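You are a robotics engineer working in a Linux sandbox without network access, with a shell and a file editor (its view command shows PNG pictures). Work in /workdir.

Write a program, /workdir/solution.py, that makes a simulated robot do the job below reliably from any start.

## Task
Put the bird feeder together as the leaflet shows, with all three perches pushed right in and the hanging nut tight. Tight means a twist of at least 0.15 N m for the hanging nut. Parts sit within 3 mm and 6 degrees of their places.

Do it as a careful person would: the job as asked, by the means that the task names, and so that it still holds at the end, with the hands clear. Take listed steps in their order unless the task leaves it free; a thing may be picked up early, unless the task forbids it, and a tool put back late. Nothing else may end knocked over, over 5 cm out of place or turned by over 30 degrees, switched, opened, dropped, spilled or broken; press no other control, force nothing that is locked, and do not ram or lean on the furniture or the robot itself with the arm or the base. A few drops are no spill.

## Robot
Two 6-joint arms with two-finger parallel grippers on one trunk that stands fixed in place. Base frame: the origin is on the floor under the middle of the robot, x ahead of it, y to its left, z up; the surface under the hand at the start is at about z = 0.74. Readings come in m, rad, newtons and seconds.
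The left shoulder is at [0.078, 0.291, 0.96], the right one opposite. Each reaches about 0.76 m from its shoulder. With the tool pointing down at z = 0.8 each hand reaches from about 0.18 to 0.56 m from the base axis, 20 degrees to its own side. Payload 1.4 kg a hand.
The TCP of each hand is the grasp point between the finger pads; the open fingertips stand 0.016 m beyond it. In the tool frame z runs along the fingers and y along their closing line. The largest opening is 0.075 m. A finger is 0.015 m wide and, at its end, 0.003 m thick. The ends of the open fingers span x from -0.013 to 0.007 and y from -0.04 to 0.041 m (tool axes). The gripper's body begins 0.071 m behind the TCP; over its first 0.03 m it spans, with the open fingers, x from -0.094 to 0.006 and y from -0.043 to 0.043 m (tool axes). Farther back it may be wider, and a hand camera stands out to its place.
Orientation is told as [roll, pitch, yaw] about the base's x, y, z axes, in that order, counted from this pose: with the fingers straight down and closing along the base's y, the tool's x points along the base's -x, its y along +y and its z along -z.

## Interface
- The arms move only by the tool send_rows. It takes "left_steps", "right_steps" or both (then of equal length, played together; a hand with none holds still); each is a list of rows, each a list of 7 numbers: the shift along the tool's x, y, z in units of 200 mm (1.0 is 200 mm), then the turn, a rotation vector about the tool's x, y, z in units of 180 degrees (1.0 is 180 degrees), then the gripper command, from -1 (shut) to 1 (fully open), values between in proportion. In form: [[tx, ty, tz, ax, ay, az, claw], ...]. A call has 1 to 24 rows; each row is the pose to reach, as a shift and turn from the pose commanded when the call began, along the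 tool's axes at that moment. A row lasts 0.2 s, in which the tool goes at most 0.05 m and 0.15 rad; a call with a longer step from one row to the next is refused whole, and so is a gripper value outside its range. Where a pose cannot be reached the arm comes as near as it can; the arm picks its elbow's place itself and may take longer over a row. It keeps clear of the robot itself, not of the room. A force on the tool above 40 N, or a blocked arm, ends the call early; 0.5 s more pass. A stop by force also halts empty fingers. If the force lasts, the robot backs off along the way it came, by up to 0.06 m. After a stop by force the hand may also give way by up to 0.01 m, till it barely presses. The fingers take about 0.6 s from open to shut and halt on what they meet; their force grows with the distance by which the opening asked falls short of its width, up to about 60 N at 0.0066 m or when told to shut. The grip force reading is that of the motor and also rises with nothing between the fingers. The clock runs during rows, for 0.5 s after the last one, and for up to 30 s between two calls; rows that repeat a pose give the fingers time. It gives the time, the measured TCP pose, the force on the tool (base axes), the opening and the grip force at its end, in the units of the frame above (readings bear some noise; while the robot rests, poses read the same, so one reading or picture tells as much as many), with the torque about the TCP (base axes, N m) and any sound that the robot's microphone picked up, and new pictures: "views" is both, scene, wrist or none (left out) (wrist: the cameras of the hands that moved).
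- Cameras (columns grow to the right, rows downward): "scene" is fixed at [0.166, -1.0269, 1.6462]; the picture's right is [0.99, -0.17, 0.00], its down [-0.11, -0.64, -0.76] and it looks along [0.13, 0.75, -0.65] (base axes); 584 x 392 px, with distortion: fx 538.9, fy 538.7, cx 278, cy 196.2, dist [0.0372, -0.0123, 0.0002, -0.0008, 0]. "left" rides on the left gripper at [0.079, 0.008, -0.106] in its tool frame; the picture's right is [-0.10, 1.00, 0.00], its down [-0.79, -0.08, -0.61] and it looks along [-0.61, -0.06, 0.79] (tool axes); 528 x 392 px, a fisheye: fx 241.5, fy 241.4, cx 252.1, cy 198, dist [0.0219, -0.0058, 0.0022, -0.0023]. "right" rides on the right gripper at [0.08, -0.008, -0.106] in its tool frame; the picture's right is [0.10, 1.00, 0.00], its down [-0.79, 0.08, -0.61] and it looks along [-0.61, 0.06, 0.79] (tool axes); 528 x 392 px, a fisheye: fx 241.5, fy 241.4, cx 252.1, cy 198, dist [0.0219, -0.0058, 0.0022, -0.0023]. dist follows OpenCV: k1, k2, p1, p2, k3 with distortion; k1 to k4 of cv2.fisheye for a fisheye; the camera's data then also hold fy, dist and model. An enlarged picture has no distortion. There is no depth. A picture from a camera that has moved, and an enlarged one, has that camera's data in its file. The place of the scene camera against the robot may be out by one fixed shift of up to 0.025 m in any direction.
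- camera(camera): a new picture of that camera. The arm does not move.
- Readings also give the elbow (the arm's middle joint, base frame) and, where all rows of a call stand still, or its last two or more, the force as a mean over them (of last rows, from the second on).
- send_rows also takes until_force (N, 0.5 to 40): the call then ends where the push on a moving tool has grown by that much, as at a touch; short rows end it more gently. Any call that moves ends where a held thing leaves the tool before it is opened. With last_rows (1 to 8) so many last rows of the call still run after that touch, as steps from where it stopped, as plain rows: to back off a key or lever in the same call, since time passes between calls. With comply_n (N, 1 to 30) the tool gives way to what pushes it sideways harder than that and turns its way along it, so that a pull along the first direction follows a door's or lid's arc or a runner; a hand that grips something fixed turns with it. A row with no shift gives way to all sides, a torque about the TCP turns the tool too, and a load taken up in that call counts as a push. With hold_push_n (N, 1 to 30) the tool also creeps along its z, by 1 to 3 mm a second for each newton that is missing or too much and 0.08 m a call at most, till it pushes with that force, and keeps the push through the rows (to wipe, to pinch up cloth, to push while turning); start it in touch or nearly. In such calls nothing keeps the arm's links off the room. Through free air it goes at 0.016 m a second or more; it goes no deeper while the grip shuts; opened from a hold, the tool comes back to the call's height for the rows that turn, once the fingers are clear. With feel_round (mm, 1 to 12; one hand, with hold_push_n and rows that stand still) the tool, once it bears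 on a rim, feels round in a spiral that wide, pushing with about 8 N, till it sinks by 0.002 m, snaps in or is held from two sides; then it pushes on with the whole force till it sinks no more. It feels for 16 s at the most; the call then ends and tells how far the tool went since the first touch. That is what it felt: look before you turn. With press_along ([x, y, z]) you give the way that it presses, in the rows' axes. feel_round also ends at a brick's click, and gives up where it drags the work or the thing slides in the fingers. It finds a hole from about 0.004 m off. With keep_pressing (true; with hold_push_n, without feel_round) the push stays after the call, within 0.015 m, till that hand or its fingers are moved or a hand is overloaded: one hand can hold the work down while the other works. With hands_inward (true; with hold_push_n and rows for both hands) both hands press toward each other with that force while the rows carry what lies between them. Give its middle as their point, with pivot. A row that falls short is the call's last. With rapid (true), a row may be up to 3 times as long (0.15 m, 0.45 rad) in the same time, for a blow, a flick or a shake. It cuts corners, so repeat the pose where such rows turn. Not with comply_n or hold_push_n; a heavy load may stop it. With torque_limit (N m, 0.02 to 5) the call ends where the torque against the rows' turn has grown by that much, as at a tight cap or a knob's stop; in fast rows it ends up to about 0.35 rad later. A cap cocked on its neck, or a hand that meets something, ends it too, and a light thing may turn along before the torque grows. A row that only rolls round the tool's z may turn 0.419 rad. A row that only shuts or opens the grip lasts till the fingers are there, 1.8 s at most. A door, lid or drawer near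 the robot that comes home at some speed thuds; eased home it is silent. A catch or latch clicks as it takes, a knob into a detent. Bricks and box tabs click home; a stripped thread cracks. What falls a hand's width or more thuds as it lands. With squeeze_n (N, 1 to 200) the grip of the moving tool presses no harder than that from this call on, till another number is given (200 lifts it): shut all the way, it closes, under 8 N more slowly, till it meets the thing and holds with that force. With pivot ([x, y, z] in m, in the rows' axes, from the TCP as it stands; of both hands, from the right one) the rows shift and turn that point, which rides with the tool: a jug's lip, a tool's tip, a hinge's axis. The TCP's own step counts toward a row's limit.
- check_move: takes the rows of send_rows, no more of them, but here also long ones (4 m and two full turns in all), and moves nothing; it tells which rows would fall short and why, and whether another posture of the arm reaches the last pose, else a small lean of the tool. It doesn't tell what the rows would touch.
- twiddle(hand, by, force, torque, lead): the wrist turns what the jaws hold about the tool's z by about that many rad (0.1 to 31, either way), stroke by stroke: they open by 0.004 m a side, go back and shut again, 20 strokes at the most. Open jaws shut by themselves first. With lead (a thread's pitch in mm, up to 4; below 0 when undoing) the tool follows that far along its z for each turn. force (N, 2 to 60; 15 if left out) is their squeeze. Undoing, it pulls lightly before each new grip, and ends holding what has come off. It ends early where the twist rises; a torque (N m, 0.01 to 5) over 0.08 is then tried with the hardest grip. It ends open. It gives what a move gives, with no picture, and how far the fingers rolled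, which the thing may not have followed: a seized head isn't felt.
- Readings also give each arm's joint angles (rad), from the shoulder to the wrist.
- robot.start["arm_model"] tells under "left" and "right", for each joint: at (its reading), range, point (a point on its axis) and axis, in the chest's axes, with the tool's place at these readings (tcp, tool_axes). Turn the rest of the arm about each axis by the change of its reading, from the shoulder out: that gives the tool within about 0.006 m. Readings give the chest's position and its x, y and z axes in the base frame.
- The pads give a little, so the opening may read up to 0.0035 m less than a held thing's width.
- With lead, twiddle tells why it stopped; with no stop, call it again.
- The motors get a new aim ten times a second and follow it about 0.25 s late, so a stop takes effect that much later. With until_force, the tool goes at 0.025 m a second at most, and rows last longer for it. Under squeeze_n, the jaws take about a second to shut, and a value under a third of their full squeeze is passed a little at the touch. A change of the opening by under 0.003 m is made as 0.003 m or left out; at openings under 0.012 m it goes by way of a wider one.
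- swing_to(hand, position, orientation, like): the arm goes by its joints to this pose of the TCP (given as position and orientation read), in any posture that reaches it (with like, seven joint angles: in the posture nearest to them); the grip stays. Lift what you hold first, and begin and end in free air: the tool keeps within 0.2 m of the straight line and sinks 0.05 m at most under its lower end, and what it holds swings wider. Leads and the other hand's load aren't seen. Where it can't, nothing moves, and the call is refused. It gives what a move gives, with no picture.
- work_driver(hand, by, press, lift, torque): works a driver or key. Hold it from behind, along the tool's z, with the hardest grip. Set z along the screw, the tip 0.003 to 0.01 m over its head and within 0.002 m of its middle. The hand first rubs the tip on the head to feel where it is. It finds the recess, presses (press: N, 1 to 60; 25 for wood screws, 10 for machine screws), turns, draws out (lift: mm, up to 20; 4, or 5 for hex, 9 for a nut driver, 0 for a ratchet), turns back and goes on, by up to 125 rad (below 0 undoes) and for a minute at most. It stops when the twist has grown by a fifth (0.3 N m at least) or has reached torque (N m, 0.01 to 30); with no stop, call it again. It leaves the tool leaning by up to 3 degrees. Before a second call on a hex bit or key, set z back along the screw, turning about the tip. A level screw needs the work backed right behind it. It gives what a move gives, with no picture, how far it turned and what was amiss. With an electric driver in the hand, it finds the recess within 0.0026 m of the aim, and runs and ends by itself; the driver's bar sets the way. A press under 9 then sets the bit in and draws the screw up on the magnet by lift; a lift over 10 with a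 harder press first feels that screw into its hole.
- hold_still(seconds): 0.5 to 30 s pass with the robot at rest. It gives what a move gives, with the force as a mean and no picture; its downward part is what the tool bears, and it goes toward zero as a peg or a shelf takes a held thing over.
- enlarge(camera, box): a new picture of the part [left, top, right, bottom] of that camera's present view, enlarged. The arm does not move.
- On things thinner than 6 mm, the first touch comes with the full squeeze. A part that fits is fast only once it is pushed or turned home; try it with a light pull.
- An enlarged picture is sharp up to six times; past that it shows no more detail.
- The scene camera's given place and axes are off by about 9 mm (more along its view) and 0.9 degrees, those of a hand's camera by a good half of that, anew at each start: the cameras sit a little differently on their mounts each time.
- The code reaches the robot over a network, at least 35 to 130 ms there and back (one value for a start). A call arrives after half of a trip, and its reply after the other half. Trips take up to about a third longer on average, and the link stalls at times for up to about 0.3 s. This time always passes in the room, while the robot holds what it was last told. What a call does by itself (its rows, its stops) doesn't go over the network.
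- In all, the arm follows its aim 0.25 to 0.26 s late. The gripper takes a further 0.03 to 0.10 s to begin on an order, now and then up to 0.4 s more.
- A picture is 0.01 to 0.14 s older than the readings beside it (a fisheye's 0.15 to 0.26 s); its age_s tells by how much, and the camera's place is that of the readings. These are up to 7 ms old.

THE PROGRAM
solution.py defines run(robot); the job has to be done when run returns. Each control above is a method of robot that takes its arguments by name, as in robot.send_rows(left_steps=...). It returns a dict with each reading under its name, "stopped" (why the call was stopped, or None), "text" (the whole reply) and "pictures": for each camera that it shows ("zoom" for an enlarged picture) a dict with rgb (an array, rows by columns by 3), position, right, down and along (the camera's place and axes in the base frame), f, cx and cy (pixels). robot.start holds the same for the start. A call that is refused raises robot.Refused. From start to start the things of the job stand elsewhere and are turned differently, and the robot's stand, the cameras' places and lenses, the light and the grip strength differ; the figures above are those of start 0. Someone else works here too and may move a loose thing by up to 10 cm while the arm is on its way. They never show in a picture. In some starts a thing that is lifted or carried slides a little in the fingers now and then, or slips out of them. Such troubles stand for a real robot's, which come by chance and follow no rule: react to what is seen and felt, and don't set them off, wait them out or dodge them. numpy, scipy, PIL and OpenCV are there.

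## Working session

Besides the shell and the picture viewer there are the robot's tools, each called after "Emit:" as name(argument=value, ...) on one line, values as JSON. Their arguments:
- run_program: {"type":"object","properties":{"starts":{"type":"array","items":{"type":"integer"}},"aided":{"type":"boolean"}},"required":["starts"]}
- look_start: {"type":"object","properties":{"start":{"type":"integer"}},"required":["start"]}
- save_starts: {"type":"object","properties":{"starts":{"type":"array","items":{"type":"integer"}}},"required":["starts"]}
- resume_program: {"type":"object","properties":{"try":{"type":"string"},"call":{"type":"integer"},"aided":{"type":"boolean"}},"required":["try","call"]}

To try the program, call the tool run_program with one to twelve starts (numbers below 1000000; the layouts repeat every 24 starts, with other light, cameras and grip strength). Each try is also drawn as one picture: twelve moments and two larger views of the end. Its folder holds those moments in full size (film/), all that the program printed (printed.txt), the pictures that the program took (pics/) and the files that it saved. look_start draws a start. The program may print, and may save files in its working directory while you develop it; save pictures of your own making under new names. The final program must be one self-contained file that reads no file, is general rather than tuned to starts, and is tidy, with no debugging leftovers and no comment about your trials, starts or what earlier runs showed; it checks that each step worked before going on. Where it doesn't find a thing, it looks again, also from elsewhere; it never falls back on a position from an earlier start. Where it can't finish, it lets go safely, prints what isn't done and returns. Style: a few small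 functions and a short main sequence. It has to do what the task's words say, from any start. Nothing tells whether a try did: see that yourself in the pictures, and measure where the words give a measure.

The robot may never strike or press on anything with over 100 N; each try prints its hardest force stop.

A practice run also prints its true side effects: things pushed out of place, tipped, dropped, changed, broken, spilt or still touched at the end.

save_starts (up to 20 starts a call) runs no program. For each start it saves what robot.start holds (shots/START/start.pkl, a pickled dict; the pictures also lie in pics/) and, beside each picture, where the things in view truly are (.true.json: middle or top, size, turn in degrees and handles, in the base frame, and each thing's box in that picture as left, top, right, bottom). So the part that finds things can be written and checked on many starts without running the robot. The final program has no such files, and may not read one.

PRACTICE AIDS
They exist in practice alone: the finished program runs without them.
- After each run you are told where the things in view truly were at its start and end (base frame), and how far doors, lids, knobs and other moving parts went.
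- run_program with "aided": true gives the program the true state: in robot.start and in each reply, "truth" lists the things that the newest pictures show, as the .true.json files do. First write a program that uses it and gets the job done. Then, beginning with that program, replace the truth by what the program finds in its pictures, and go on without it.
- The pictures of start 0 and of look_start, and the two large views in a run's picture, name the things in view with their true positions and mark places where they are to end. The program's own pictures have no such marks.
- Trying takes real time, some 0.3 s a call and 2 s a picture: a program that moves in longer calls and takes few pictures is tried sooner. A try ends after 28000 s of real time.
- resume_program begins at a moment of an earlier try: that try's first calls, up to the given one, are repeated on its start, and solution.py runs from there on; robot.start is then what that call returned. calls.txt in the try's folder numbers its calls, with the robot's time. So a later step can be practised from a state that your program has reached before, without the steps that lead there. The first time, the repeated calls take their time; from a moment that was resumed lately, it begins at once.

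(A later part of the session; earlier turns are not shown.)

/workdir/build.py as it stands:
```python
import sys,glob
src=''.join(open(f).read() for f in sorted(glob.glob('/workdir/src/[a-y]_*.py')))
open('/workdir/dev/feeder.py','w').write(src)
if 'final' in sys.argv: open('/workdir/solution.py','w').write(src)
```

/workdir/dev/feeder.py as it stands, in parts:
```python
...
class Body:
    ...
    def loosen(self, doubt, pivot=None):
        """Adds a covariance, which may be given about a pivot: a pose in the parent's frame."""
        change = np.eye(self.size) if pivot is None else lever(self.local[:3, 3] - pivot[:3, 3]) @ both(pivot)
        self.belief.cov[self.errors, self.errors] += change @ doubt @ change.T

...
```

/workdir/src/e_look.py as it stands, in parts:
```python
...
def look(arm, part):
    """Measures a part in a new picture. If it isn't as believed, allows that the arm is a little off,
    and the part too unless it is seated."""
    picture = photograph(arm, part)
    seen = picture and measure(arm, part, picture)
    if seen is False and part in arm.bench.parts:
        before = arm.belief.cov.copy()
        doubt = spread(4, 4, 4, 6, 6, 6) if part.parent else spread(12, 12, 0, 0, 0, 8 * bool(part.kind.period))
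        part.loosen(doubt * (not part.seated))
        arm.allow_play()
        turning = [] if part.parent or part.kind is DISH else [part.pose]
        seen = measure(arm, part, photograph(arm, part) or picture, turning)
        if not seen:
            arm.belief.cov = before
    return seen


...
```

View /workdir/pics/m.png

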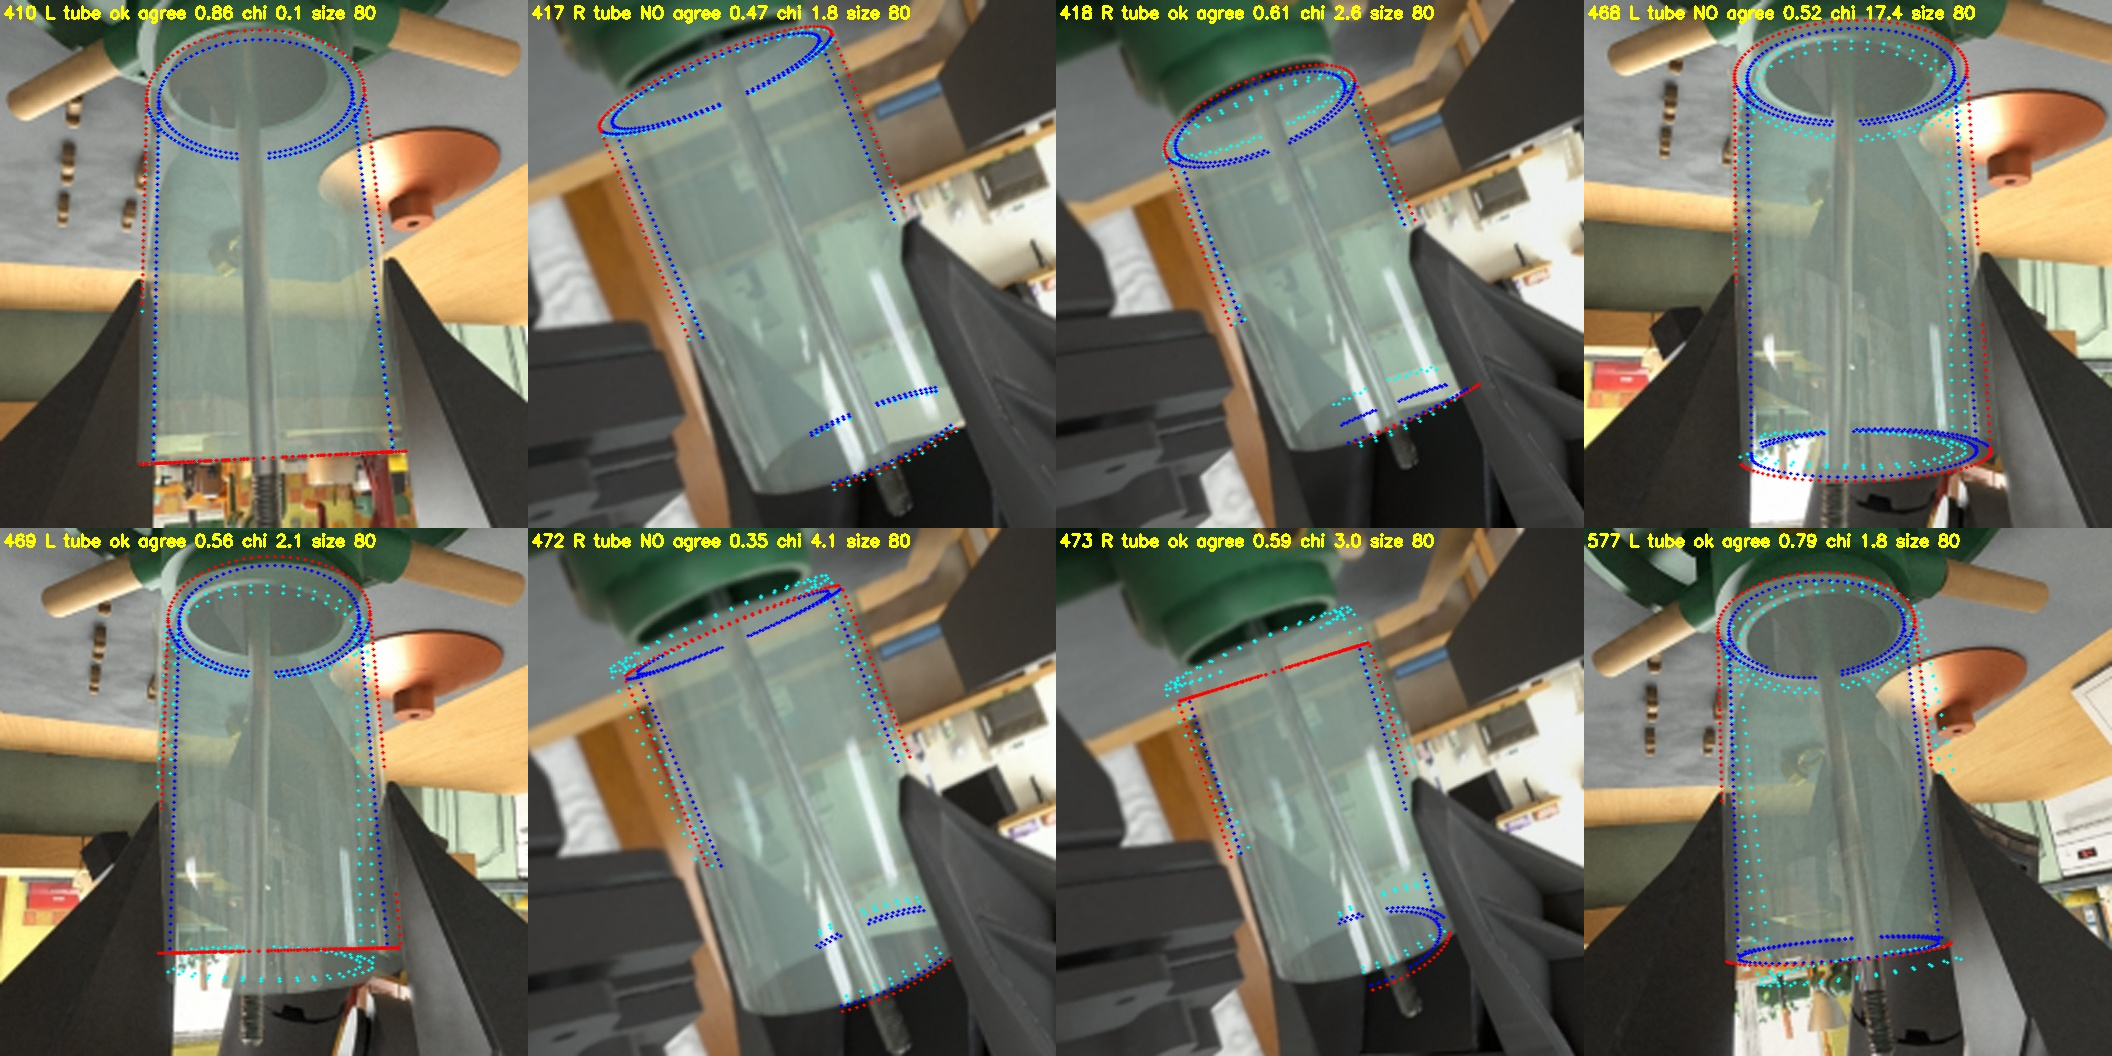

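```bash
cd /workdir && python3 - <<'EOF'
import sys; sys.path.insert(0,'dev'); from ed import *
sub('e_look.py','''    and the part too unless it is seated."""''','''    and the part too, unless it is seated, or faint and better seen by the hand that holds it."""''',
'''        part.loosen(doubt * (not part.seated))''','''        part.loosen(doubt * (not part.seated and not (part.kind.clear and part.parent is arm.other)))''')
EOF
python3 build.py; python3 dev/lint.py; grep -n -B12 -A22 "left the tool" runs/095_start149/log.txt | cut -c1-220 | head -70
```

```text
once ['run']
big measure 32
undefined set() 2176 lines
76-  81  116.6 see R perch ok agree 0.95 chi 0.0 size 110 [ 0.   0.1 -0.2 -0.  -0.2 -0.1] 0.3s
77-  82  116.6 see R perch ok agree 0.96 chi 0.5 size 131 [ 0.1  0.2 -0.   0.1 -0.1 -0. ] 0.3s
78-  83  116.6 see R perch ok agree 0.96 chi 0.0 size 123 [ 0.1  0.1 -0.2 -0.  -0.1 -0. ] 0.3s
79-  84  116.6 see R nut ok agree 0.90 chi 0.2 size 87 [-0.   0.1  0.3 -0.1  0.  -0. ] 1.2s
80-  84  116.6 > sweep []
81-  84  116.6 > make_room cone
82-  84  116.6 > plan cone left 0.25 1s
83-  84  116.6 > grasp left cone
84-  88  152.4 see L cone ok agree 0.93 chi 13.8 size 187 vs 0.92 [ 0.2 -4.1 -2.9 -0.5  0.1 -0.3] 0.5s
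85-  91  155.5 see L cone ok agree 0.91 chi 3.8 size 200 [-0.  -0.2 -1.5 -0.3  0.3 -0. ] 0.3s
86-  95  162.7    grip l 0.0362 [1.2, 0.3, -0.3]
87-  98  165.6 see L cone ok agree 0.84 chi 4.2 size 195 [ 1.3  3.  -0.8  0.8  1.1  0. ] 0.3s
88: 100  173.7   reply send_rows stopped in row 9 (left hand): the held thing left the tool; the commanded pose is now the measured one ['heard: thud', 'stopped in row 9 (left hand): the held thing left the tool; the com
89- 100  173.7 !! trouble: the cone slipped out
90- 100  173.7    at [('attempt', 2149), ('do_step', 2140), ('stack', 1997), ('watch_near', 1351), ('watch', 1337), ('try_travel', 1046), ('follow', 876), ('<genexpr>', 876), ('send', 835)]
91- 103  180.0 see L dish ok agree 0.80 chi 3.4 size 200 [-1.5  1.9 -2.2  0.3  0.2  0. ] 0.4s
92- 104  180.0 see R roof ok agree 0.88 chi 9.6 size 182 [ 0.7  1.1 -1.   0.1  0.   0.2] 0.2s
93- 105  180.0 see L collar ok agree 0.86 chi 1.1 size 181 [-0.6 -0.1 -0.1  0.1  0.2  0.1] 0.5s
94- 106  180.0 see L tube ok agree 0.92 chi 0.4 size 80 [ 0.   0.2  0.2  0.1 -0.  -0. ] 0.2s
95- 107  180.0 see R perch ok agree 0.95 chi 3.2 size 109 [ 0.   0.5 -0.1  0.2 -0.1  0. ] 0.1s
96- 108  180.0 see R perch ok agree 0.94 chi 3.7 size 131 [ 0.1  0.4 -0.   0.1 -0.   0.1] 0.3s
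97- 109  180.0 see R perch ok agree 0.95 chi 1.3 size 123 [ 0.1  0.3 -0.2  0.1 -0.   0.1] 0.2s
98- 110  180.0 see R nut ok agree 0.90 chi 3.8 size 87 [ 0.1  0.3  0.2 -0.   0.1 -0. ] 0.3s
99- 110  180.0 > sweep ['cone']
100- 112  186.7 > try_place right cone [0.42 0.07]
101- 113  186.7 see R cone ok agree 0.94 chi 6.4 size 103 vs 0.24 [ -6.3 -23.8  -1.2  -3.7  -1.7  -3.4] 2.3s
102- 113  186.7 > examine cone
103- 115  196.0 > try_place left cone [0.42 0.04]
104- 116  196.0 see L cone ok agree 0.93 chi 0.3 size 104 vs 0.19 [ 0.1  0.3 -2.2 -2.   1.3 -0.2] 2.9s
105- 119  204.2 see L cone ok agree 0.96 chi 5.3 size 105 [ 0.7 -3.3  1.3 -0.4 -0.  -0.4] 0.1s
106- 120  204.2 > pick_up_fallen cone [0.415, 0.042, 0.775] [-0.4  -0.69 -0.61]
107- 120  204.2 > make_room cone
108- 120  204.2 > grasp left cone
109- 125  217.0 see L cone ok agree 0.93 chi 5.8 size 177 [-2.6  0.9  1.3 -0.9 -1.4 -2.1] 0.6s
110- 127  219.2 see L cone ok agree 0.94 chi 9.1 size 200 [1.3 1.5 0.5 0.  0.  0. ] 0.3s
--
505- 728 1217.0    dragged 0.5  1.3s
506- 731 1225.1 see L roof ok agree 0.85 chi 0.3 size 200 [-0.1  0.  -0.1  0.1  0.  -0. ] 0.2s
507- 733 1229.3    grip l 0.0049 [1.3, -1.5, 0.0]
508- 737 1238.5 see L perch ok agree 0.87 chi 0.0 size 46 [-0.1  0.3  0.1  0.   0.   0.1] 0.1s
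509- 737 1238.5    dragged -0.1  1.0s
510- 740 1246.4 see L roof ok agree 0.83 chi 0.2 size 200 [-0.1 -0.2  0.1  0.  -0.  -0. ] 0.1s
511- 743 1251.7    grip l 0.0049 [1.0, -0.7, -0.2]
512- 744 1256.0   reply send_rows stopped in row 11 (left hand): the torque grew by the amount asked; the commanded pose is now the measured one ['stopped in row 11 (left hand): the torque grew by the amount asked; the c
513- 744 1256.0    force l [-0.1, 0.4, 0.3] [-0.13, -0.24, 0.01]
514- 746 1257.4 see L perch ok agree 0.99 chi 0.2 size 35 [ 0.4 -0.5 -0.3 -0.   0.  -1.1] 0.1s
515- 746 1257.4    dragged 1.0  1.2s
516- 748 1258.7 see L roof ok agree 0.88 chi 2.1 size 200 [-0.7  0.9  0.  -0.1 -0.1 -0.6] 0.2s
517: 750 1261.6   reply send_rows stopped in row 1 (left hand): the held thing left the tool; the commanded pose is now the measured one ['stopped in row 1 (left hand): the held thing left the tool; the commanded pose is
518: 750 1261.6 !! trouble: the left arm was stopped: stopped in row 1 (left hand): the held thing left the tool; the commanded pose is now the measured one
519- 750 1261.6    at [('attempt', 2149), ('do_step', 2140), ('tighten', 2099), ('<genexpr>', 2099), ('stroke', 2076), ('grip', 925), ('send', 839)]
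520- 755 1268.7 see L dish ok agree 0.87 chi 4.6 size 200 [-2.8  2.5 -0.1  0.2  0.2 -0.1] 0.3s
521- 755 1268.7 > sweep []
522- 755 1268.7 > tighten 
523- 759 1275.8 see L nut ok agree 0.79 chi 0.3 size 120 [-0.2 -0.2  0.5 -0.1  0.1  1. ] 0.3s
524- 760 1275.8 see L roof ok agree 0.86 chi 0.6 size 200 [ 0.1 -0.1  0.2 -0.1 -0.1 -0. ] 0.2s
525- 763 1280.2 see L roof ok agree 0.94 chi 7.1 size 200 [ 1.6  0.9  0.1 -0.1 -0.2 -0.1] 0.2s
526- 765 1284.4    grip l 0.0049 [-1.0, 0.0, -0.2]
527- 766 1285.5   reply send_rows stopped in row 3 (left hand): the torque grew by the amount asked; the commanded pose is now the measured one ['stopped in row 3 (left hand): the torque grew by the amount asked; the com
528- 766 1285.5    force l [0.1, 0.2, -0.4] [-0.2, -0.24, 0.01]
529- 768 1287.1 see L perch ok agree 0.99 chi 0.9 size 33 [-0.7 -0.6 -0.8 -0.1  0.1  0.5] 0.1s
530- 768 1287.1    dragged -0.6  1.1s
531- 770 1288.4 see L roof ok agree 0.94 chi 0.7 size 200 [-0.7  0.3 -0.1 -0.1  0.  -0.4] 0.2s
532- 772 1292.9    grip l 0.0049 [-0.6, 0.5, 1.0]
533- 773 1295.4   reply send_rows stopped in row 5 (left hand): the torque grew by the amount asked; the commanded pose is now the measured one ['stopped in row 5 (left hand): the torque grew by the amount asked; the com
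534- 773 1295.4    force l [-0.1, 0.9, -0.6] [-0.12, -0.13, 0.0]
535- 775 1297.2 see L perch ok agree 0.99 chi 0.6 size 34 [ 0.6 -1.1 -0.3 -0.1  0.  -1.6] 0.1s
536- 775 1297.2    dragged 1.5  1.0s
537- 777 1301.7 > confirm 
538- 778 1301.7 see L roof ok agree 0.90 chi 3.9 size 200 [ 1.6  1.4  0.2 -0.  -0.1  0.2] 0.2s
```

```bash
cd /workdir && grep -n -B6 -A6 "out of reach" runs/095_start147/log.txt | cut -c1-330 | head -80
```

```text
268- 307  491.6 see L dish ok agree 0.87 chi 1.6 size 200 [ 0.  -0.   1.  -0.  -0.1  0. ] 0.6s
269- 313  500.1    grip l 0.0055 [0.2, -0.5, 1.8]
270- 317  504.3 see L dish ok agree 0.86 chi 0.6 size 199 [ 2.4  0.4  0.6 -0.1 -0.4  0.1] 0.3s
271- 317  504.3 > set_down left dish [[0.0, 0.0, 1.0], [0.36, 0.13, 0.75]]
272- 320  512.6 see L dish ok agree 0.91 chi 0.5 size 199 [ 0.1 -0.  -0.1 -0.1 -0.1 -0.6] 1.0s
273- 323  516.9 > let_go 
274: 325  519.8   reply send_rows None ["left hand out of reach, approached as far as the arm can: row 1 (row 1: the arm can't take that pose from this posture; short by 0.0 m and 0.07 rad)"]
275- 328  523.3 see L collar ok agree 0.83 chi 1.3 size 141 [ 0.7  0.9  0.4 -0.3 -0.   0.8] 1.1s
276- 329  523.3 see L dish ok agree 0.85 chi 3.3 size 199 vs 0.79 [ 1.  -0.   0.4 -0.1  0.1  0. ] 0.8s
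277- 330  529.8 > plan perch right 0.49 121s
278- 330  529.8 > grasp right perch
279- 333  534.3 see R perch ok agree 0.94 chi 2.2 size 200 [-0.4  0.7 -0.7  0.1  0.5  0.3] 0.3s
280- 335  536.3 see R perch ok agree 0.92 chi 3.8 size 200 [-0.4  1.  -0.2  0.1  0.3  0.3] 0.1s
--
467- 635 1060.8 see L roof ok agree 0.91 chi 0.9 size 200 [ 0.8  0.1 -0.4  0.1 -0.1  0. ] 0.2s
468- 636 1064.3    grip l 0.0049 [0.6, -1.2, 0.5]
469- 640 1073.5 see L perch ok agree 0.98 chi 0.1 size 37 [ 0.4 -0.3 -0.1 -0.  -0.  -0.2] 0.1s
470- 640 1073.5    dragged 0.2  1.1s
471- 643 1081.5 see L roof ok agree 0.86 chi 0.4 size 199 [-0.3  0.3 -0.4  0.1 -0.  -0.1] 0.2s
472- 647 1088.1    grip l 0.0049 [1.8, -1.1, -0.3]
473: 650 1097.7   reply send_rows None ["left hand out of reach, approached as far as the arm can: row 1 (row 1: the arm can't take that pose from this posture; short by 0.0 m and 0.052 rad)"]
474- 651 1097.7 see L perch ok agree 0.97 chi 0.8 size 37 [ 1.2 -0.7 -0.4 -0.1 -0.1 -0.2] 0.2s
475- 651 1097.7    dragged 0.1  1.3s
476- 654 1105.7 see L roof ok agree 0.88 chi 1.7 size 200 [-0.8  1.5 -0.2  0.1  0.   0.3] 0.2s
477- 659 1113.5    grip l 0.0049 [-0.8, -0.7, 0.8]
478: 662 1123.3   reply send_rows None ["left hand out of reach, approached as far as the arm can: row 1 (row 1: the arm can't take that pose from this posture; short by 0.0 m and 0.052 rad)"]
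479- 663 1123.3 see L perch ok agree 0.98 chi 0.2 size 37 [ 0.6 -0.4 -0.2 -0.  -0.1  0. ] 0.1s
480- 663 1123.3    dragged -0.0  1.2s
481- 666 1131.3 see L roof ok agree 0.85 chi 0.9 size 200 [-0.5  1.  -0.1  0.1 -0.   0.2] 0.2s
482- 670 1138.5    grip l 0.0049 [0.2, -0.4, -0.7]
483: 673 1147.7   reply send_rows None ["left hand out of reach, approached as far as the arm can: row 1 (row 1: the arm can't take that pose from this posture; short by 0.0 m and 0.07 rad)"]
484- 674 1147.7 see L perch ok agree 0.94 chi 0.1 size 37 [ 0.4 -0.3 -0.1 -0.  -0.1 -0. ] 0.1s
485- 674 1147.7    dragged 0.0  1.3s
486- 677 1155.6 see L roof ok agree 0.89 chi 0.6 size 200 [ 0.   0.8 -0.1  0.1 -0.1  0.2] 0.2s
487- 683 1164.9    grip l 0.0049 [-0.1, -0.1, 0.0]
488- 684 1168.4   reply send_rows stopped in row 12 (left hand): the torque grew by the amount asked; the commanded pose is now the measured one ['stopped in row 12 (left hand): the torque grew by the amount asked; the commanded pose is now the measured one']
489- 684 1168.4    force l [-0.6, -0.6, 0.9] [0.02, -0.01, 0.02]
```

```bash
cd /workdir && python3 build.py final && python3 dev/lint.py && cp solution.py keep/v2.py && rm -rf keep/src_v2 && cp -r src keep/src_v2 && head -30 solution.py && python3 -c "import solution"
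```

```text
once ['run']
big measure 32
undefined set() 2176 lines
"""Puts the bird feeder together with two arms, guided by the cameras on the hands.

One Kalman filter holds the errors of both arms and cameras and the poses of all parts. It is fed by
fitting drawings of the parts to the edges in enlarged pictures. Grips and paths are planned on it.

Lengths are in metres, but in the drawings in millimetres. A pose is a 4x4 matrix, and most helpers
take stacks of poses too. A twist is a shift and a rotation vector, about the pose's own origin.
"""
from contextlib import suppress

import cv2
import numpy as np
from numpy import array, pi
from numpy.linalg import inv, solve
from scipy.linalg import block_diag
from scipy.sparse.csgraph import dijkstra
from scipy.spatial import ConvexHull
from scipy.spatial.distance import cdist
from scipy.spatial.transform import Rotation

MM, DEG = 1e-3, pi / 180
X, Y, Z = np.eye(3)
SAME = np.eye(4)
TABLE, BOARD = 0.74, 0.749                     # heights of their tops
BOARD_SIZE = array([0.34, 0.84])
FINGERS_DOWN = np.diag([-1.0, 1, -1, 1])
OPEN = 0.075


class Trouble(Exception):
```

Emit:
run_program(starts=[192,193,194,195,196,197,198,199,200,201,202,203])

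```text
start 192: the program ran to its end; ended at 1196 s after 752 calls; force stops 0; side effects: none; picture: runs/096_start192/film.png
truly, at the start (base frame, m): feeder dish middle [0.334, 0.093, 0.84], turned 38.0 degrees; seed cone middle [0.229, -0.104, 0.762], turned -49.0 degrees; port collar middle [0.272, 0.285, 0.778], turned 141.0 degrees; perch middle [0.317, -0.204, 0.763], turned -89.0 degrees; perch middle [0.318, -0.264, 0.763], turned -89.0 degrees; perch middle [0.319, -0.324, 0.763], turned -89.0 degrees; seed tube middle [0.397, 0.308, 0.791], turned 46.0 degrees; feeder roof middle [0.456, -0.24, 0.765], turned -60.0 degrees; hanging nut middle [0.481, -0.41, 0.758], turned 156.0 degrees; bird feeder parts board middle [0.381, -0.033, 0.751], turned -89.0 degrees
truly, at the end (base frame, m): feeder dish middle [0.353, 0.156, 0.84], turned 145.0 degrees; port collar middle [0.356, 0.149, 0.792], turned 25.0 degrees; perch middle [0.391, 0.212, 0.785], turned 143.0 degrees; perch middle [0.285, 0.162, 0.785], turned -84.0 degrees; perch middle [0.382, 0.096, 0.785], turned 25.0 degrees; seed tube middle [0.352, 0.157, 0.855], turned 22.0 degrees; feeder roof middle [0.353, 0.156, 0.905], turned -30.0 degrees; hanging nut middle [0.353, 0.156, 0.943], turned 150.0 degrees; bird feeder parts board middle [0.381, -0.033, 0.751], turned -89.0 degrees
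trouble: the right arm did not get there

start 193: the program ran to its end; ended at 1144 s after 706 calls; force stops 0; side effects: none; picture: runs/096_start193/film.png
truly, at the start (base frame, m): feeder dish middle [0.445, 0.035, 0.84], turned 92.0 degrees; seed cone middle [0.521, 0.261, 0.762], turned 98.0 degrees; port collar middle [0.415, 0.224, 0.778], turned -116.0 degrees; perch middle [0.324, -0.116, 0.763], turned -90.0 degrees; perch middle [0.323, -0.176, 0.763], turned -90.0 degrees; perch middle [0.323, -0.236, 0.763], turned -90.0 degrees; seed tube middle [0.415, 0.416, 0.791], turned 126.0 degrees; feeder roof middle [0.243, 0.026, 0.765], turned -159.0 degrees; hanging nut middle [0.449, -0.235, 0.758], turned 139.0 degrees; bird feeder parts board middle [0.393, 0.053, 0.751], turned -90.0 degrees; bird feeder leaflet middle [0.703, 0.128, 0.873], turned -84.0 degrees
truly, at the end (base frame, m): feeder dish middle [0.382, 0.006, 0.84], turned -35.0 degrees; port collar middle [0.377, 0.0, 0.792], turned -35.0 degrees; perch middle [0.449, 0.001, 0.785], turned 84.0 degrees; perch middle [0.353, 0.067, 0.785], turned -155.0 degrees; perch middle [0.344, -0.048, 0.785], turned -32.0 degrees; seed tube middle [0.383, 0.006, 0.855], turned 127.0 degrees; feeder roof middle [0.382, 0.006, 0.905], turned -132.0 degrees; hanging nut middle [0.382, 0.006, 0.943], turned 107.0 degrees; sponge middle [0.535, -0.605, 0.896]; bird feeder parts board middle [0.393, 0.053, 0.751], turned -90.0 degrees; coffee bean beaker middle [0.39, -0.7, 0.92], turned 90.0 degrees
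trouble: the nut slipped out

start 194: the program ran to its end; ended at 1161 s after 700 calls; force stops 0; side effects: none; picture: runs/096_start194/film.png
truly, at the start (base frame, m): feeder dish middle [0.351, 0.061, 0.84], turned -124.0 degrees; seed cone middle [0.548, 0.143, 0.762], turned 55.0 degrees; port collar middle [0.549, 0.227, 0.778], turned 9.0 degrees; perch middle [0.367, -0.169, 0.763], turned -89.0 degrees; perch middle [0.368, -0.229, 0.763], turned -89.0 degrees; perch middle [0.369, -0.289, 0.763], turned -89.0 degrees; seed tube middle [0.302, 0.217, 0.791], turned -70.0 degrees; feeder roof middle [0.545, -0.154, 0.765], turned -75.0 degrees; hanging nut middle [0.406, -0.332, 0.758], turned -70.0 degrees; bird feeder parts board middle [0.431, 0.003, 0.751], turned -89.0 degrees
truly, at the end (base frame, m): feeder dish middle [0.414, -0.071, 0.84], turned -173.0 degrees; seed cone middle [0.414, -0.07, 0.776], turned -28.0 degrees; port collar middle [0.407, -0.076, 0.792], turned -54.0 degrees; perch middle [0.359, -0.11, 0.785], turned -55.0 degrees; perch middle [0.476, -0.097, 0.785], turned 68.0 degrees; perch middle [0.407, -0.004, 0.785], turned -174.0 degrees; seed tube middle [0.414, -0.071, 0.855], turned -94.0 degrees; feeder roof middle [0.413, -0.07, 0.905], turned -90.0 degrees; hanging nut middle [0.414, -0.071, 0.943], turned 5.0 degrees; bird feeder parts board middle [0.431, 0.003, 0.751], turned -89.0 degrees; sponge middle [0.585, -0.655, 0.896]; coffee bean beaker middle [0.44, -0.75, 0.92], turned 90.0 degrees

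start 195: the program ran to its end; ended at 1323 s after 786 calls; force stops 0; side effects: none; picture: runs/096_start195/film.png
truly, at the start (base frame, m): feeder dish middle [0.39, -0.004, 0.84], turned 7.0 degrees; seed cone middle [0.362, 0.273, 0.762], turned -144.0 degrees; port collar middle [0.452, 0.471, 0.778], turned -168.0 degrees; perch middle [0.41, -0.11, 0.763], turned -91.0 degrees; perch middle [0.409, -0.17, 0.763], turned -91.0 degrees; perch middle [0.408, -0.23, 0.763], turned -91.0 degrees; seed tube middle [0.508, 0.332, 0.791], turned -131.0 degrees; feeder roof middle [0.574, -0.097, 0.765], turned 131.0 degrees; hanging nut middle [0.582, -0.3, 0.758], turned 124.0 degrees; coffee bean beaker middle [0.49, -0.7, 0.92], turned 90.0 degrees; bird feeder parts board middle [0.481, 0.059, 0.751], turned -91.0 degrees; sponge middle [0.635, -0.605, 0.896]
truly, at the end (base frame, m): feeder dish middle [0.434, 0.106, 0.84], turned 154.0 degrees; port collar middle [0.439, 0.1, 0.792], turned 34.0 degrees; perch middle [0.464, 0.167, 0.785], turned 152.0 degrees; perch middle [0.471, 0.051, 0.785], turned 33.0 degrees; perch middle [0.367, 0.103, 0.785], turned -88.0 degrees; seed tube middle [0.434, 0.107, 0.855], turned 173.0 degrees; feeder roof middle [0.434, 0.106, 0.905], turned 135.0 degrees; hanging nut middle [0.434, 0.106, 0.943], turned 55.0 degrees; bird feeder parts board middle [0.481, 0.059, 0.751], turned -91.0 degrees; coffee bean beaker middle [0.49, -0.7, 0.92], turned 90.0 degrees; sponge middle [0.635, -0.605, 0.896]
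trouble: the roof does not go down

start 196: the program ran to its end; ended at 1013 s after 651 calls; force stops 0; side effects: none; picture: runs/096_start196/film.png
truly, at the start (base frame, m): feeder dish middle [0.375, -0.027, 0.84], turned -86.0 degrees; seed cone middle [0.451, 0.106, 0.762], turned 5.0 degrees; port collar middle [0.463, 0.255, 0.778], turned 120.0 degrees; perch middle [0.321, -0.165, 0.763], turned -90.0 degrees; perch middle [0.321, -0.225, 0.763], turned -90.0 degrees; perch middle [0.321, -0.285, 0.763], turned -90.0 degrees; seed tube middle [0.225, 0.12, 0.791], turned -85.0 degrees; feeder roof middle [0.509, -0.179, 0.765], turned -97.0 degrees; hanging nut middle [0.391, -0.305, 0.758], turned -34.0 degrees; bird feeder parts board middle [0.39, 0.005, 0.751], turned -90.0 degrees; bird feeder leaflet middle [0.696, 0.06, 0.873], turned -88.0 degrees
truly, at the end (base frame, m): feeder dish middle [0.372, -0.027, 0.84], turned -93.0 degrees; seed cone middle [0.371, -0.027, 0.776], turned -40.0 degrees; port collar middle [0.363, -0.027, 0.792], turned -93.0 degrees; perch middle [0.408, 0.029, 0.785], turned 151.0 degrees; perch middle [0.402, -0.087, 0.785], turned 25.0 degrees; perch middle [0.304, -0.024, 0.785], turned -83.0 degrees; seed tube middle [0.372, -0.027, 0.855], turned -67.0 degrees; feeder roof middle [0.372, -0.027, 0.905], turned -104.0 degrees; hanging nut middle [0.372, -0.027, 0.943], turned 25.0 degrees; sponge middle [0.535, -0.655, 0.896]; bird feeder parts board middle [0.39, 0.005, 0.751], turned -90.0 degrees; coffee bean beaker middle [0.39, -0.75, 0.92], turned 90.0 degrees

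start 197: the program ran to its end; ended at 1152 s after 707 calls; force stops 0; side effects: none; picture: runs/096_start197/film.png
truly, at the start (base frame, m): feeder dish middle [0.429, 0.022, 0.84], turned -77.0 degrees; seed cone middle [0.539, 0.238, 0.762], turned 87.0 degrees; port collar middle [0.327, 0.385, 0.778], turned -99.0 degrees; perch middle [0.318, -0.155, 0.763], turned -90.0 degrees; perch middle [0.318, -0.215, 0.763], turned -90.0 degrees; perch middle [0.317, -0.275, 0.763], turned -90.0 degrees; seed tube middle [0.266, 0.276, 0.791], turned 69.0 degrees; feeder roof middle [0.439, -0.198, 0.765], turned 99.0 degrees; hanging nut middle [0.402, -0.324, 0.758], turned -17.0 degrees; bird feeder parts board middle [0.388, 0.014, 0.751], turned -90.0 degrees; bird feeder leaflet middle [0.722, 0.041, 0.873], turned -96.0 degrees
truly, at the end (base frame, m): feeder dish middle [0.334, 0.094, 0.84], turned -60.0 degrees; port collar middle [0.342, 0.09, 0.792], turned 60.0 degrees; perch middle [0.334, 0.161, 0.785], turned -176.0 degrees; perch middle [0.392, 0.059, 0.785], turned 49.0 degrees; perch middle [0.276, 0.061, 0.785], turned -59.0 degrees; seed tube middle [0.334, 0.094, 0.855], turned 158.0 degrees; feeder roof middle [0.334, 0.093, 0.905], turned -172.0 degrees; hanging nut middle [0.334, 0.094, 0.943], turned 164.0 degrees; sponge middle [0.535, -0.655, 0.896]; bird feeder parts board middle [0.388, 0.014, 0.751], turned -90.0 degrees; coffee bean beaker middle [0.39, -0.75, 0.92], turned 90.0 degrees

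start 198: the program ran to its end; ended at 1212 s after 751 calls; force stops 0; side effects: none; picture: runs/096_start198/film.png
truly, at the start (base frame, m): feeder dish middle [0.339, -0.093, 0.84], turned 172.0 degrees; seed cone middle [0.291, 0.03, 0.762], turned 116.0 degrees; port collar middle [0.44, 0.383, 0.778], turned -85.0 degrees; perch middle [0.373, -0.197, 0.763], turned -89.0 degrees; perch middle [0.374, -0.257, 0.763], turned -89.0 degrees; perch middle [0.375, -0.317, 0.763], turned -89.0 degrees; seed tube middle [0.502, 0.249, 0.791], turned 160.0 degrees; feeder roof middle [0.549, -0.188, 0.765], turned -8.0 degrees; hanging nut middle [0.454, -0.334, 0.758], turned 55.0 degrees; bird feeder parts board middle [0.439, -0.026, 0.751], turned -89.0 degrees
truly, at the end (base frame, m): feeder dish middle [0.331, 0.126, 0.84], turned 0.0 degrees; port collar middle [0.323, 0.131, 0.792], turned -120.0 degrees; perch middle [0.389, 0.16, 0.785], turned 120.0 degrees; perch middle [0.272, 0.16, 0.785], turned -120.0 degrees; perch middle [0.33, 0.059, 0.785], turned 0.0 degrees; seed tube middle [0.33, 0.126, 0.855], turned 151.0 degrees; feeder roof middle [0.33, 0.125, 0.905], turned 1.0 degrees; hanging nut middle [0.331, 0.126, 0.943], turned 148.0 degrees; bird feeder parts board middle [0.439, -0.026, 0.751], turned -89.0 degrees
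trouble: the perch slipped out
trouble: the tube is not as it was

start 199: the program ran to its end; ended at 1144 s after 736 calls; force stops 0; side effects: none; picture: runs/096_start199/film.png
truly, at the start (base frame, m): feeder dish middle [0.468, -0.047, 0.84], turned 101.0 degrees; seed cone middle [0.43, 0.069, 0.762], turned -3.0 degrees; port collar middle [0.388, 0.165, 0.778], turned -107.0 degrees; perch middle [0.47, -0.25, 0.763], turned -90.0 degrees; perch middle [0.47, -0.31, 0.763], turned -90.0 degrees; perch middle [0.471, -0.37, 0.763], turned -90.0 degrees; seed tube middle [0.563, 0.142, 0.791], turned 158.0 degrees; feeder roof middle [0.633, -0.025, 0.765], turned -82.0 degrees; hanging nut middle [0.575, -0.397, 0.758], turned -134.0 degrees; bird feeder parts board middle [0.538, -0.08, 0.751], turned -90.0 degrees
truly, at the end (base frame, m): feeder dish middle [0.434, -0.121, 0.84], turned 80.0 degrees; seed cone middle [0.433, -0.121, 0.776], turned -73.0 degrees; port collar middle [0.443, -0.122, 0.792], turned 80.0 degrees; perch middle [0.5, -0.132, 0.785], turned 81.0 degrees; perch middle [0.411, -0.058, 0.785], turned -160.0 degrees; perch middle [0.391, -0.172, 0.785], turned -39.0 degrees; seed tube middle [0.434, -0.121, 0.855], turned 47.0 degrees; feeder roof middle [0.434, -0.121, 0.905], turned -12.0 degrees; hanging nut middle [0.434, -0.121, 0.943], turned -24.0 degrees; bird feeder parts board middle [0.538, -0.08, 0.751], turned -90.0 degrees

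start 200: the program ran to its end; ended at 1184 s after 641 calls; force stops 0; side effects: none; picture: runs/096_start200/film.png
truly, at the start (base frame, m): feeder dish middle [0.407, -0.002, 0.84], turned -90.0 degrees; seed cone middle [0.361, 0.169, 0.762], turned 133.0 degrees; port collar middle [0.288, 0.284, 0.778], turned 103.0 degrees; perch middle [0.319, -0.173, 0.763], turned -90.0 degrees; perch middle [0.32, -0.233, 0.763], turned -90.0 degrees; perch middle [0.32, -0.293, 0.763], turned -90.0 degrees; seed tube middle [0.474, 0.31, 0.791], turned 110.0 degrees; feeder roof middle [0.245, 0.015, 0.765], turned -120.0 degrees; hanging nut middle [0.525, -0.381, 0.758], turned 7.0 degrees; bird feeder parts board middle [0.387, -0.002, 0.751], turned -90.0 degrees; bird feeder leaflet middle [0.709, 0.048, 0.873], turned -95.0 degrees
truly, at the end (base frame, m): feeder dish middle [0.44, 0.117, 0.84], turned 4.0 degrees; port collar middle [0.431, 0.121, 0.792], turned -116.0 degrees; perch middle [0.496, 0.154, 0.785], turned 119.0 degrees; perch middle [0.444, 0.051, 0.785], turned 5.0 degrees; perch middle [0.379, 0.148, 0.785], turned -116.0 degrees; seed tube middle [0.439, 0.117, 0.855], turned 51.0 degrees; feeder roof middle [0.439, 0.117, 0.905], turned -94.0 degrees; hanging nut middle [0.412, 0.033, 0.758], turned 175.0 degrees; sponge middle [0.535, -0.655, 0.896]; bird feeder parts board middle [0.387, -0.002, 0.751], turned -90.0 degrees; coffee bean beaker middle [0.39, -0.75, 0.92], turned 90.0 degrees
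trouble: the dish was moved during the survey
trouble: the left arm was stopped: stopped in row 4 (left hand): the arm was blocked; the commanded pose is now the measured one
trouble: the dish slipped out
trouble: the nut slipped out
trouble: there is no room or reach for the nut
trouble: there is no room or reach for the nut
trouble: there is no room or reach for the nut
trouble: there is no room or reach for the nut
trouble: there is no room or reach for the nut
trouble: there is no room or reach for the nut
trouble: there is no room or reach for the nut
trouble: there is no room or reach for the nut
trouble: there is no room or reach for the nut
not done: stack (nut)
not done: tighten (nut)
not done: fit perch (perch)
not done: fit perch (perch)
not done: fit perch (perch)

start 201: the program ran to its end; ended at 1245 s after 761 calls; force stops 0; side effects: none; picture: runs/096_start201/film.png
truly, at the start (base frame, m): feeder dish middle [0.296, 0.043, 0.84], turned 131.0 degrees; seed cone middle [0.241, 0.199, 0.762], turned -175.0 degrees; port collar middle [0.27, 0.307, 0.778], turned 85.0 degrees; perch middle [0.308, -0.151, 0.763], turned -90.0 degrees; perch middle [0.309, -0.211, 0.763], turned -90.0 degrees; perch middle [0.309, -0.271, 0.763], turned -90.0 degrees; seed tube middle [0.372, 0.2, 0.791], turned -163.0 degrees; feeder roof middle [0.461, -0.164, 0.765], turned -109.0 degrees; hanging nut middle [0.42, -0.306, 0.758], turned -112.0 degrees; bird feeder parts board middle [0.376, 0.019, 0.751], turned -90.0 degrees; bird feeder leaflet middle [0.71, 0.114, 0.873], turned -103.0 degrees
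truly, at the end (base frame, m): feeder dish middle [0.31, -0.035, 0.84], turned 31.0 degrees; seed cone middle [0.31, -0.035, 0.776], turned -14.0 degrees; port collar middle [0.314, -0.027, 0.792], turned 150.0 degrees; perch middle [0.241, -0.035, 0.784], turned -86.0 degrees; perch middle [0.343, 0.023, 0.785], turned 150.0 degrees; perch middle [0.344, -0.093, 0.785], turned 28.0 degrees; seed tube middle [0.31, -0.035, 0.855], turned 117.0 degrees; feeder roof middle [0.31, -0.035, 0.905], turned -53.0 degrees; hanging nut middle [0.31, -0.035, 0.943], turned -8.0 degrees; bird feeder parts board middle [0.376, 0.019, 0.751], turned -90.0 degrees; sponge middle [0.535, -0.655, 0.896]; coffee bean beaker middle [0.39, -0.75, 0.92], turned 90.0 degrees
trouble: a perch does not go right in
trouble: a perch does not go right in
trouble: a perch does not go right in
trouble: a perch does not go right in
trouble: a perch does not go right in
trouble: a perch does not go right in
trouble: a perch does not go right in
trouble: a perch does not go right in
trouble: a perch does not go right in

start 202: the program ran to its end; ended at 1121 s after 681 calls; force stops 0; side effects: none; picture: runs/096_start202/film.png
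truly, at the start (base frame, m): feeder dish middle [0.296, -0.017, 0.84], turned -62.0 degrees; seed cone middle [0.309, 0.268, 0.762], turned -158.0 degrees; port collar middle [0.485, 0.246, 0.778], turned -96.0 degrees; perch middle [0.325, -0.212, 0.763], turned -90.0 degrees; perch middle [0.325, -0.272, 0.763], turned -90.0 degrees; perch middle [0.325, -0.332, 0.763], turned -90.0 degrees; seed tube middle [0.472, 0.077, 0.791], turned 94.0 degrees; feeder roof middle [0.468, -0.202, 0.765], turned -17.0 degrees; hanging nut middle [0.437, -0.437, 0.758], turned 173.0 degrees; bird feeder parts board middle [0.395, -0.042, 0.751], turned -90.0 degrees
truly, at the end (base frame, m): feeder dish middle [0.283, -0.084, 0.84], turned 116.0 degrees; seed cone middle [0.283, -0.084, 0.776], turned 125.0 degrees; port collar middle [0.276, -0.079, 0.792], turned -124.0 degrees; perch middle [0.278, -0.151, 0.785], turned -4.0 degrees; perch middle [0.227, -0.046, 0.785], turned -125.0 degrees; perch middle [0.343, -0.055, 0.785], turned 114.0 degrees; seed tube middle [0.282, -0.084, 0.855], turned -119.0 degrees; feeder roof middle [0.282, -0.085, 0.905], turned -37.0 degrees; hanging nut middle [0.283, -0.084, 0.943], turned 144.0 degrees; bird feeder parts board middle [0.395, -0.042, 0.751], turned -90.0 degrees

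start 203: the program ran to its end; ended at 1224 s after 753 calls; force stops 0; side effects: none; picture: runs/096_start203/film.png
truly, at the start (base frame, m): feeder dish middle [0.409, 0.097, 0.84], turned -91.0 degrees; seed cone middle [0.21, 0.181, 0.759], turned 5.0 degrees; port collar middle [0.51, 0.279, 0.778], turned -123.0 degrees; perch middle [0.317, -0.071, 0.763], turned -91.0 degrees; perch middle [0.316, -0.131, 0.763], turned -91.0 degrees; perch middle [0.314, -0.191, 0.763], turned -91.0 degrees; seed tube middle [0.343, 0.455, 0.791], turned 146.0 degrees; feeder roof middle [0.249, 0.023, 0.765], turned -107.0 degrees; hanging nut middle [0.462, -0.238, 0.758], turned 164.0 degrees; bird feeder parts board middle [0.389, 0.098, 0.751], turned -91.0 degrees; bird feeder leaflet middle [0.698, 0.038, 0.873], turned -95.0 degrees
truly, at the end (base frame, m): feeder dish middle [0.358, 0.158, 0.84], turned 37.0 degrees; port collar middle [0.363, 0.152, 0.792], turned 37.0 degrees; perch middle [0.384, 0.221, 0.785], turned 159.0 degrees; perch middle [0.292, 0.151, 0.785], turned -85.0 degrees; perch middle [0.398, 0.105, 0.785], turned 36.0 degrees; seed tube middle [0.358, 0.159, 0.855], turned -7.0 degrees; feeder roof middle [0.359, 0.159, 0.905], turned -81.0 degrees; hanging nut middle [0.358, 0.158, 0.943], turned 53.0 degrees; sponge middle [0.535, -0.555, 0.896]; coffee bean beaker middle [0.39, -0.65, 0.92], turned 90.0 degrees; bird feeder parts board middle [0.389, 0.098, 0.751], turned -91.0 degrees
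```

View /workdir/runs/096_start200/film.png

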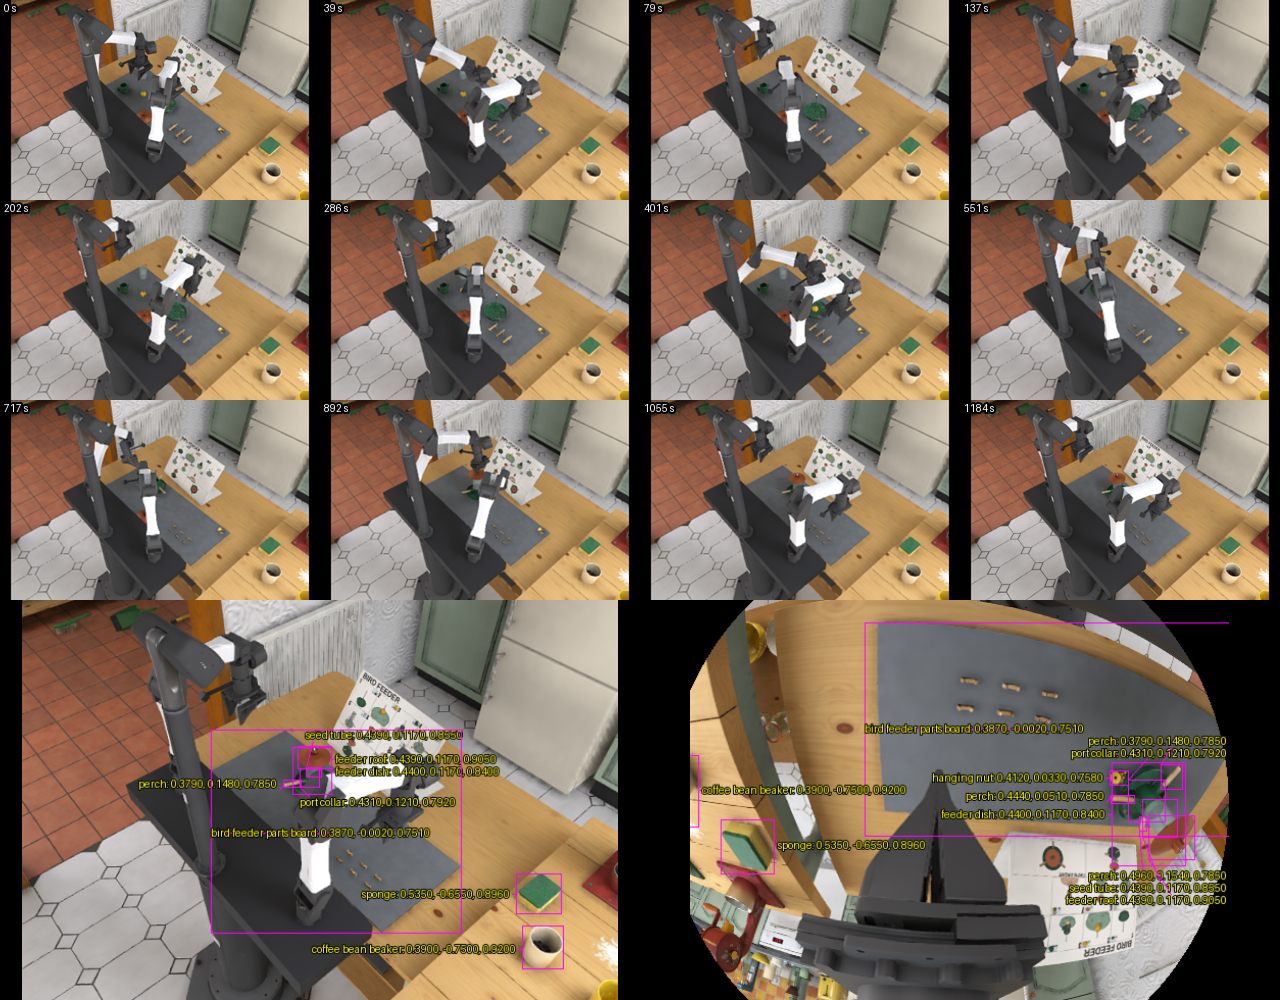

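```bash
cd /workdir && ls runs/096_start200 | head; cat pv.py; head -5 runs/096_start200/calls.txt | cut -c1-300; grep -n -i -E "stop|thud|block" runs/096_start200/calls.txt | cut -c1-200 | head -20; ls runs/096_start200/pics | wc -l
```

```text
calls.txt
film
film.png
pics
printed.txt
solution.py
"pv.py RUN cols scale first-last ... : tiles the program's own pictures between call numbers"
import sys,glob,os; sys.path.insert(0,'/workdir/dev')
from harness import tile,cv2
run=glob.glob('/workdir/runs/'+sys.argv[1])[0]; cols,scale=int(sys.argv[2]),float(sys.argv[3]); ims=[]
want=set()
for a in sys.argv[4:]:
    lo,_,hi=a.partition('-'); want|=set(range(int(lo),int(hi or lo)+1))
calls=[l.split() for l in open(run+'/calls.txt')]; calls=[c for c in calls if c and c[0].isdigit() and c[3] in('enlarge','camera')]
pics=sorted((f for f in glob.glob(run+'/pics/*.png') if int(os.path.basename(f).split('_')[0])),key=lambda f:int(os.path.basename(f).split('_')[0]))
print(len(calls),len(pics))
for c,f in zip(calls,pics):
    if int(c[0]) in want:
        im=cv2.imread(f)[...,::-1].copy(); cv2.putText(im,c[0]+' '+c[1]+' p'+os.path.basename(f)[:-9],(3,28),0,1,(255,255,0),2); ims.append(im)
print(len(ims)); tile(ims,cols,scale)
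1 2.6 s send_rows
2 2.7 s enlarge
3 7.2 s send_rows
4 10.0 s send_rows
5 10.1 s enlarge
582
```

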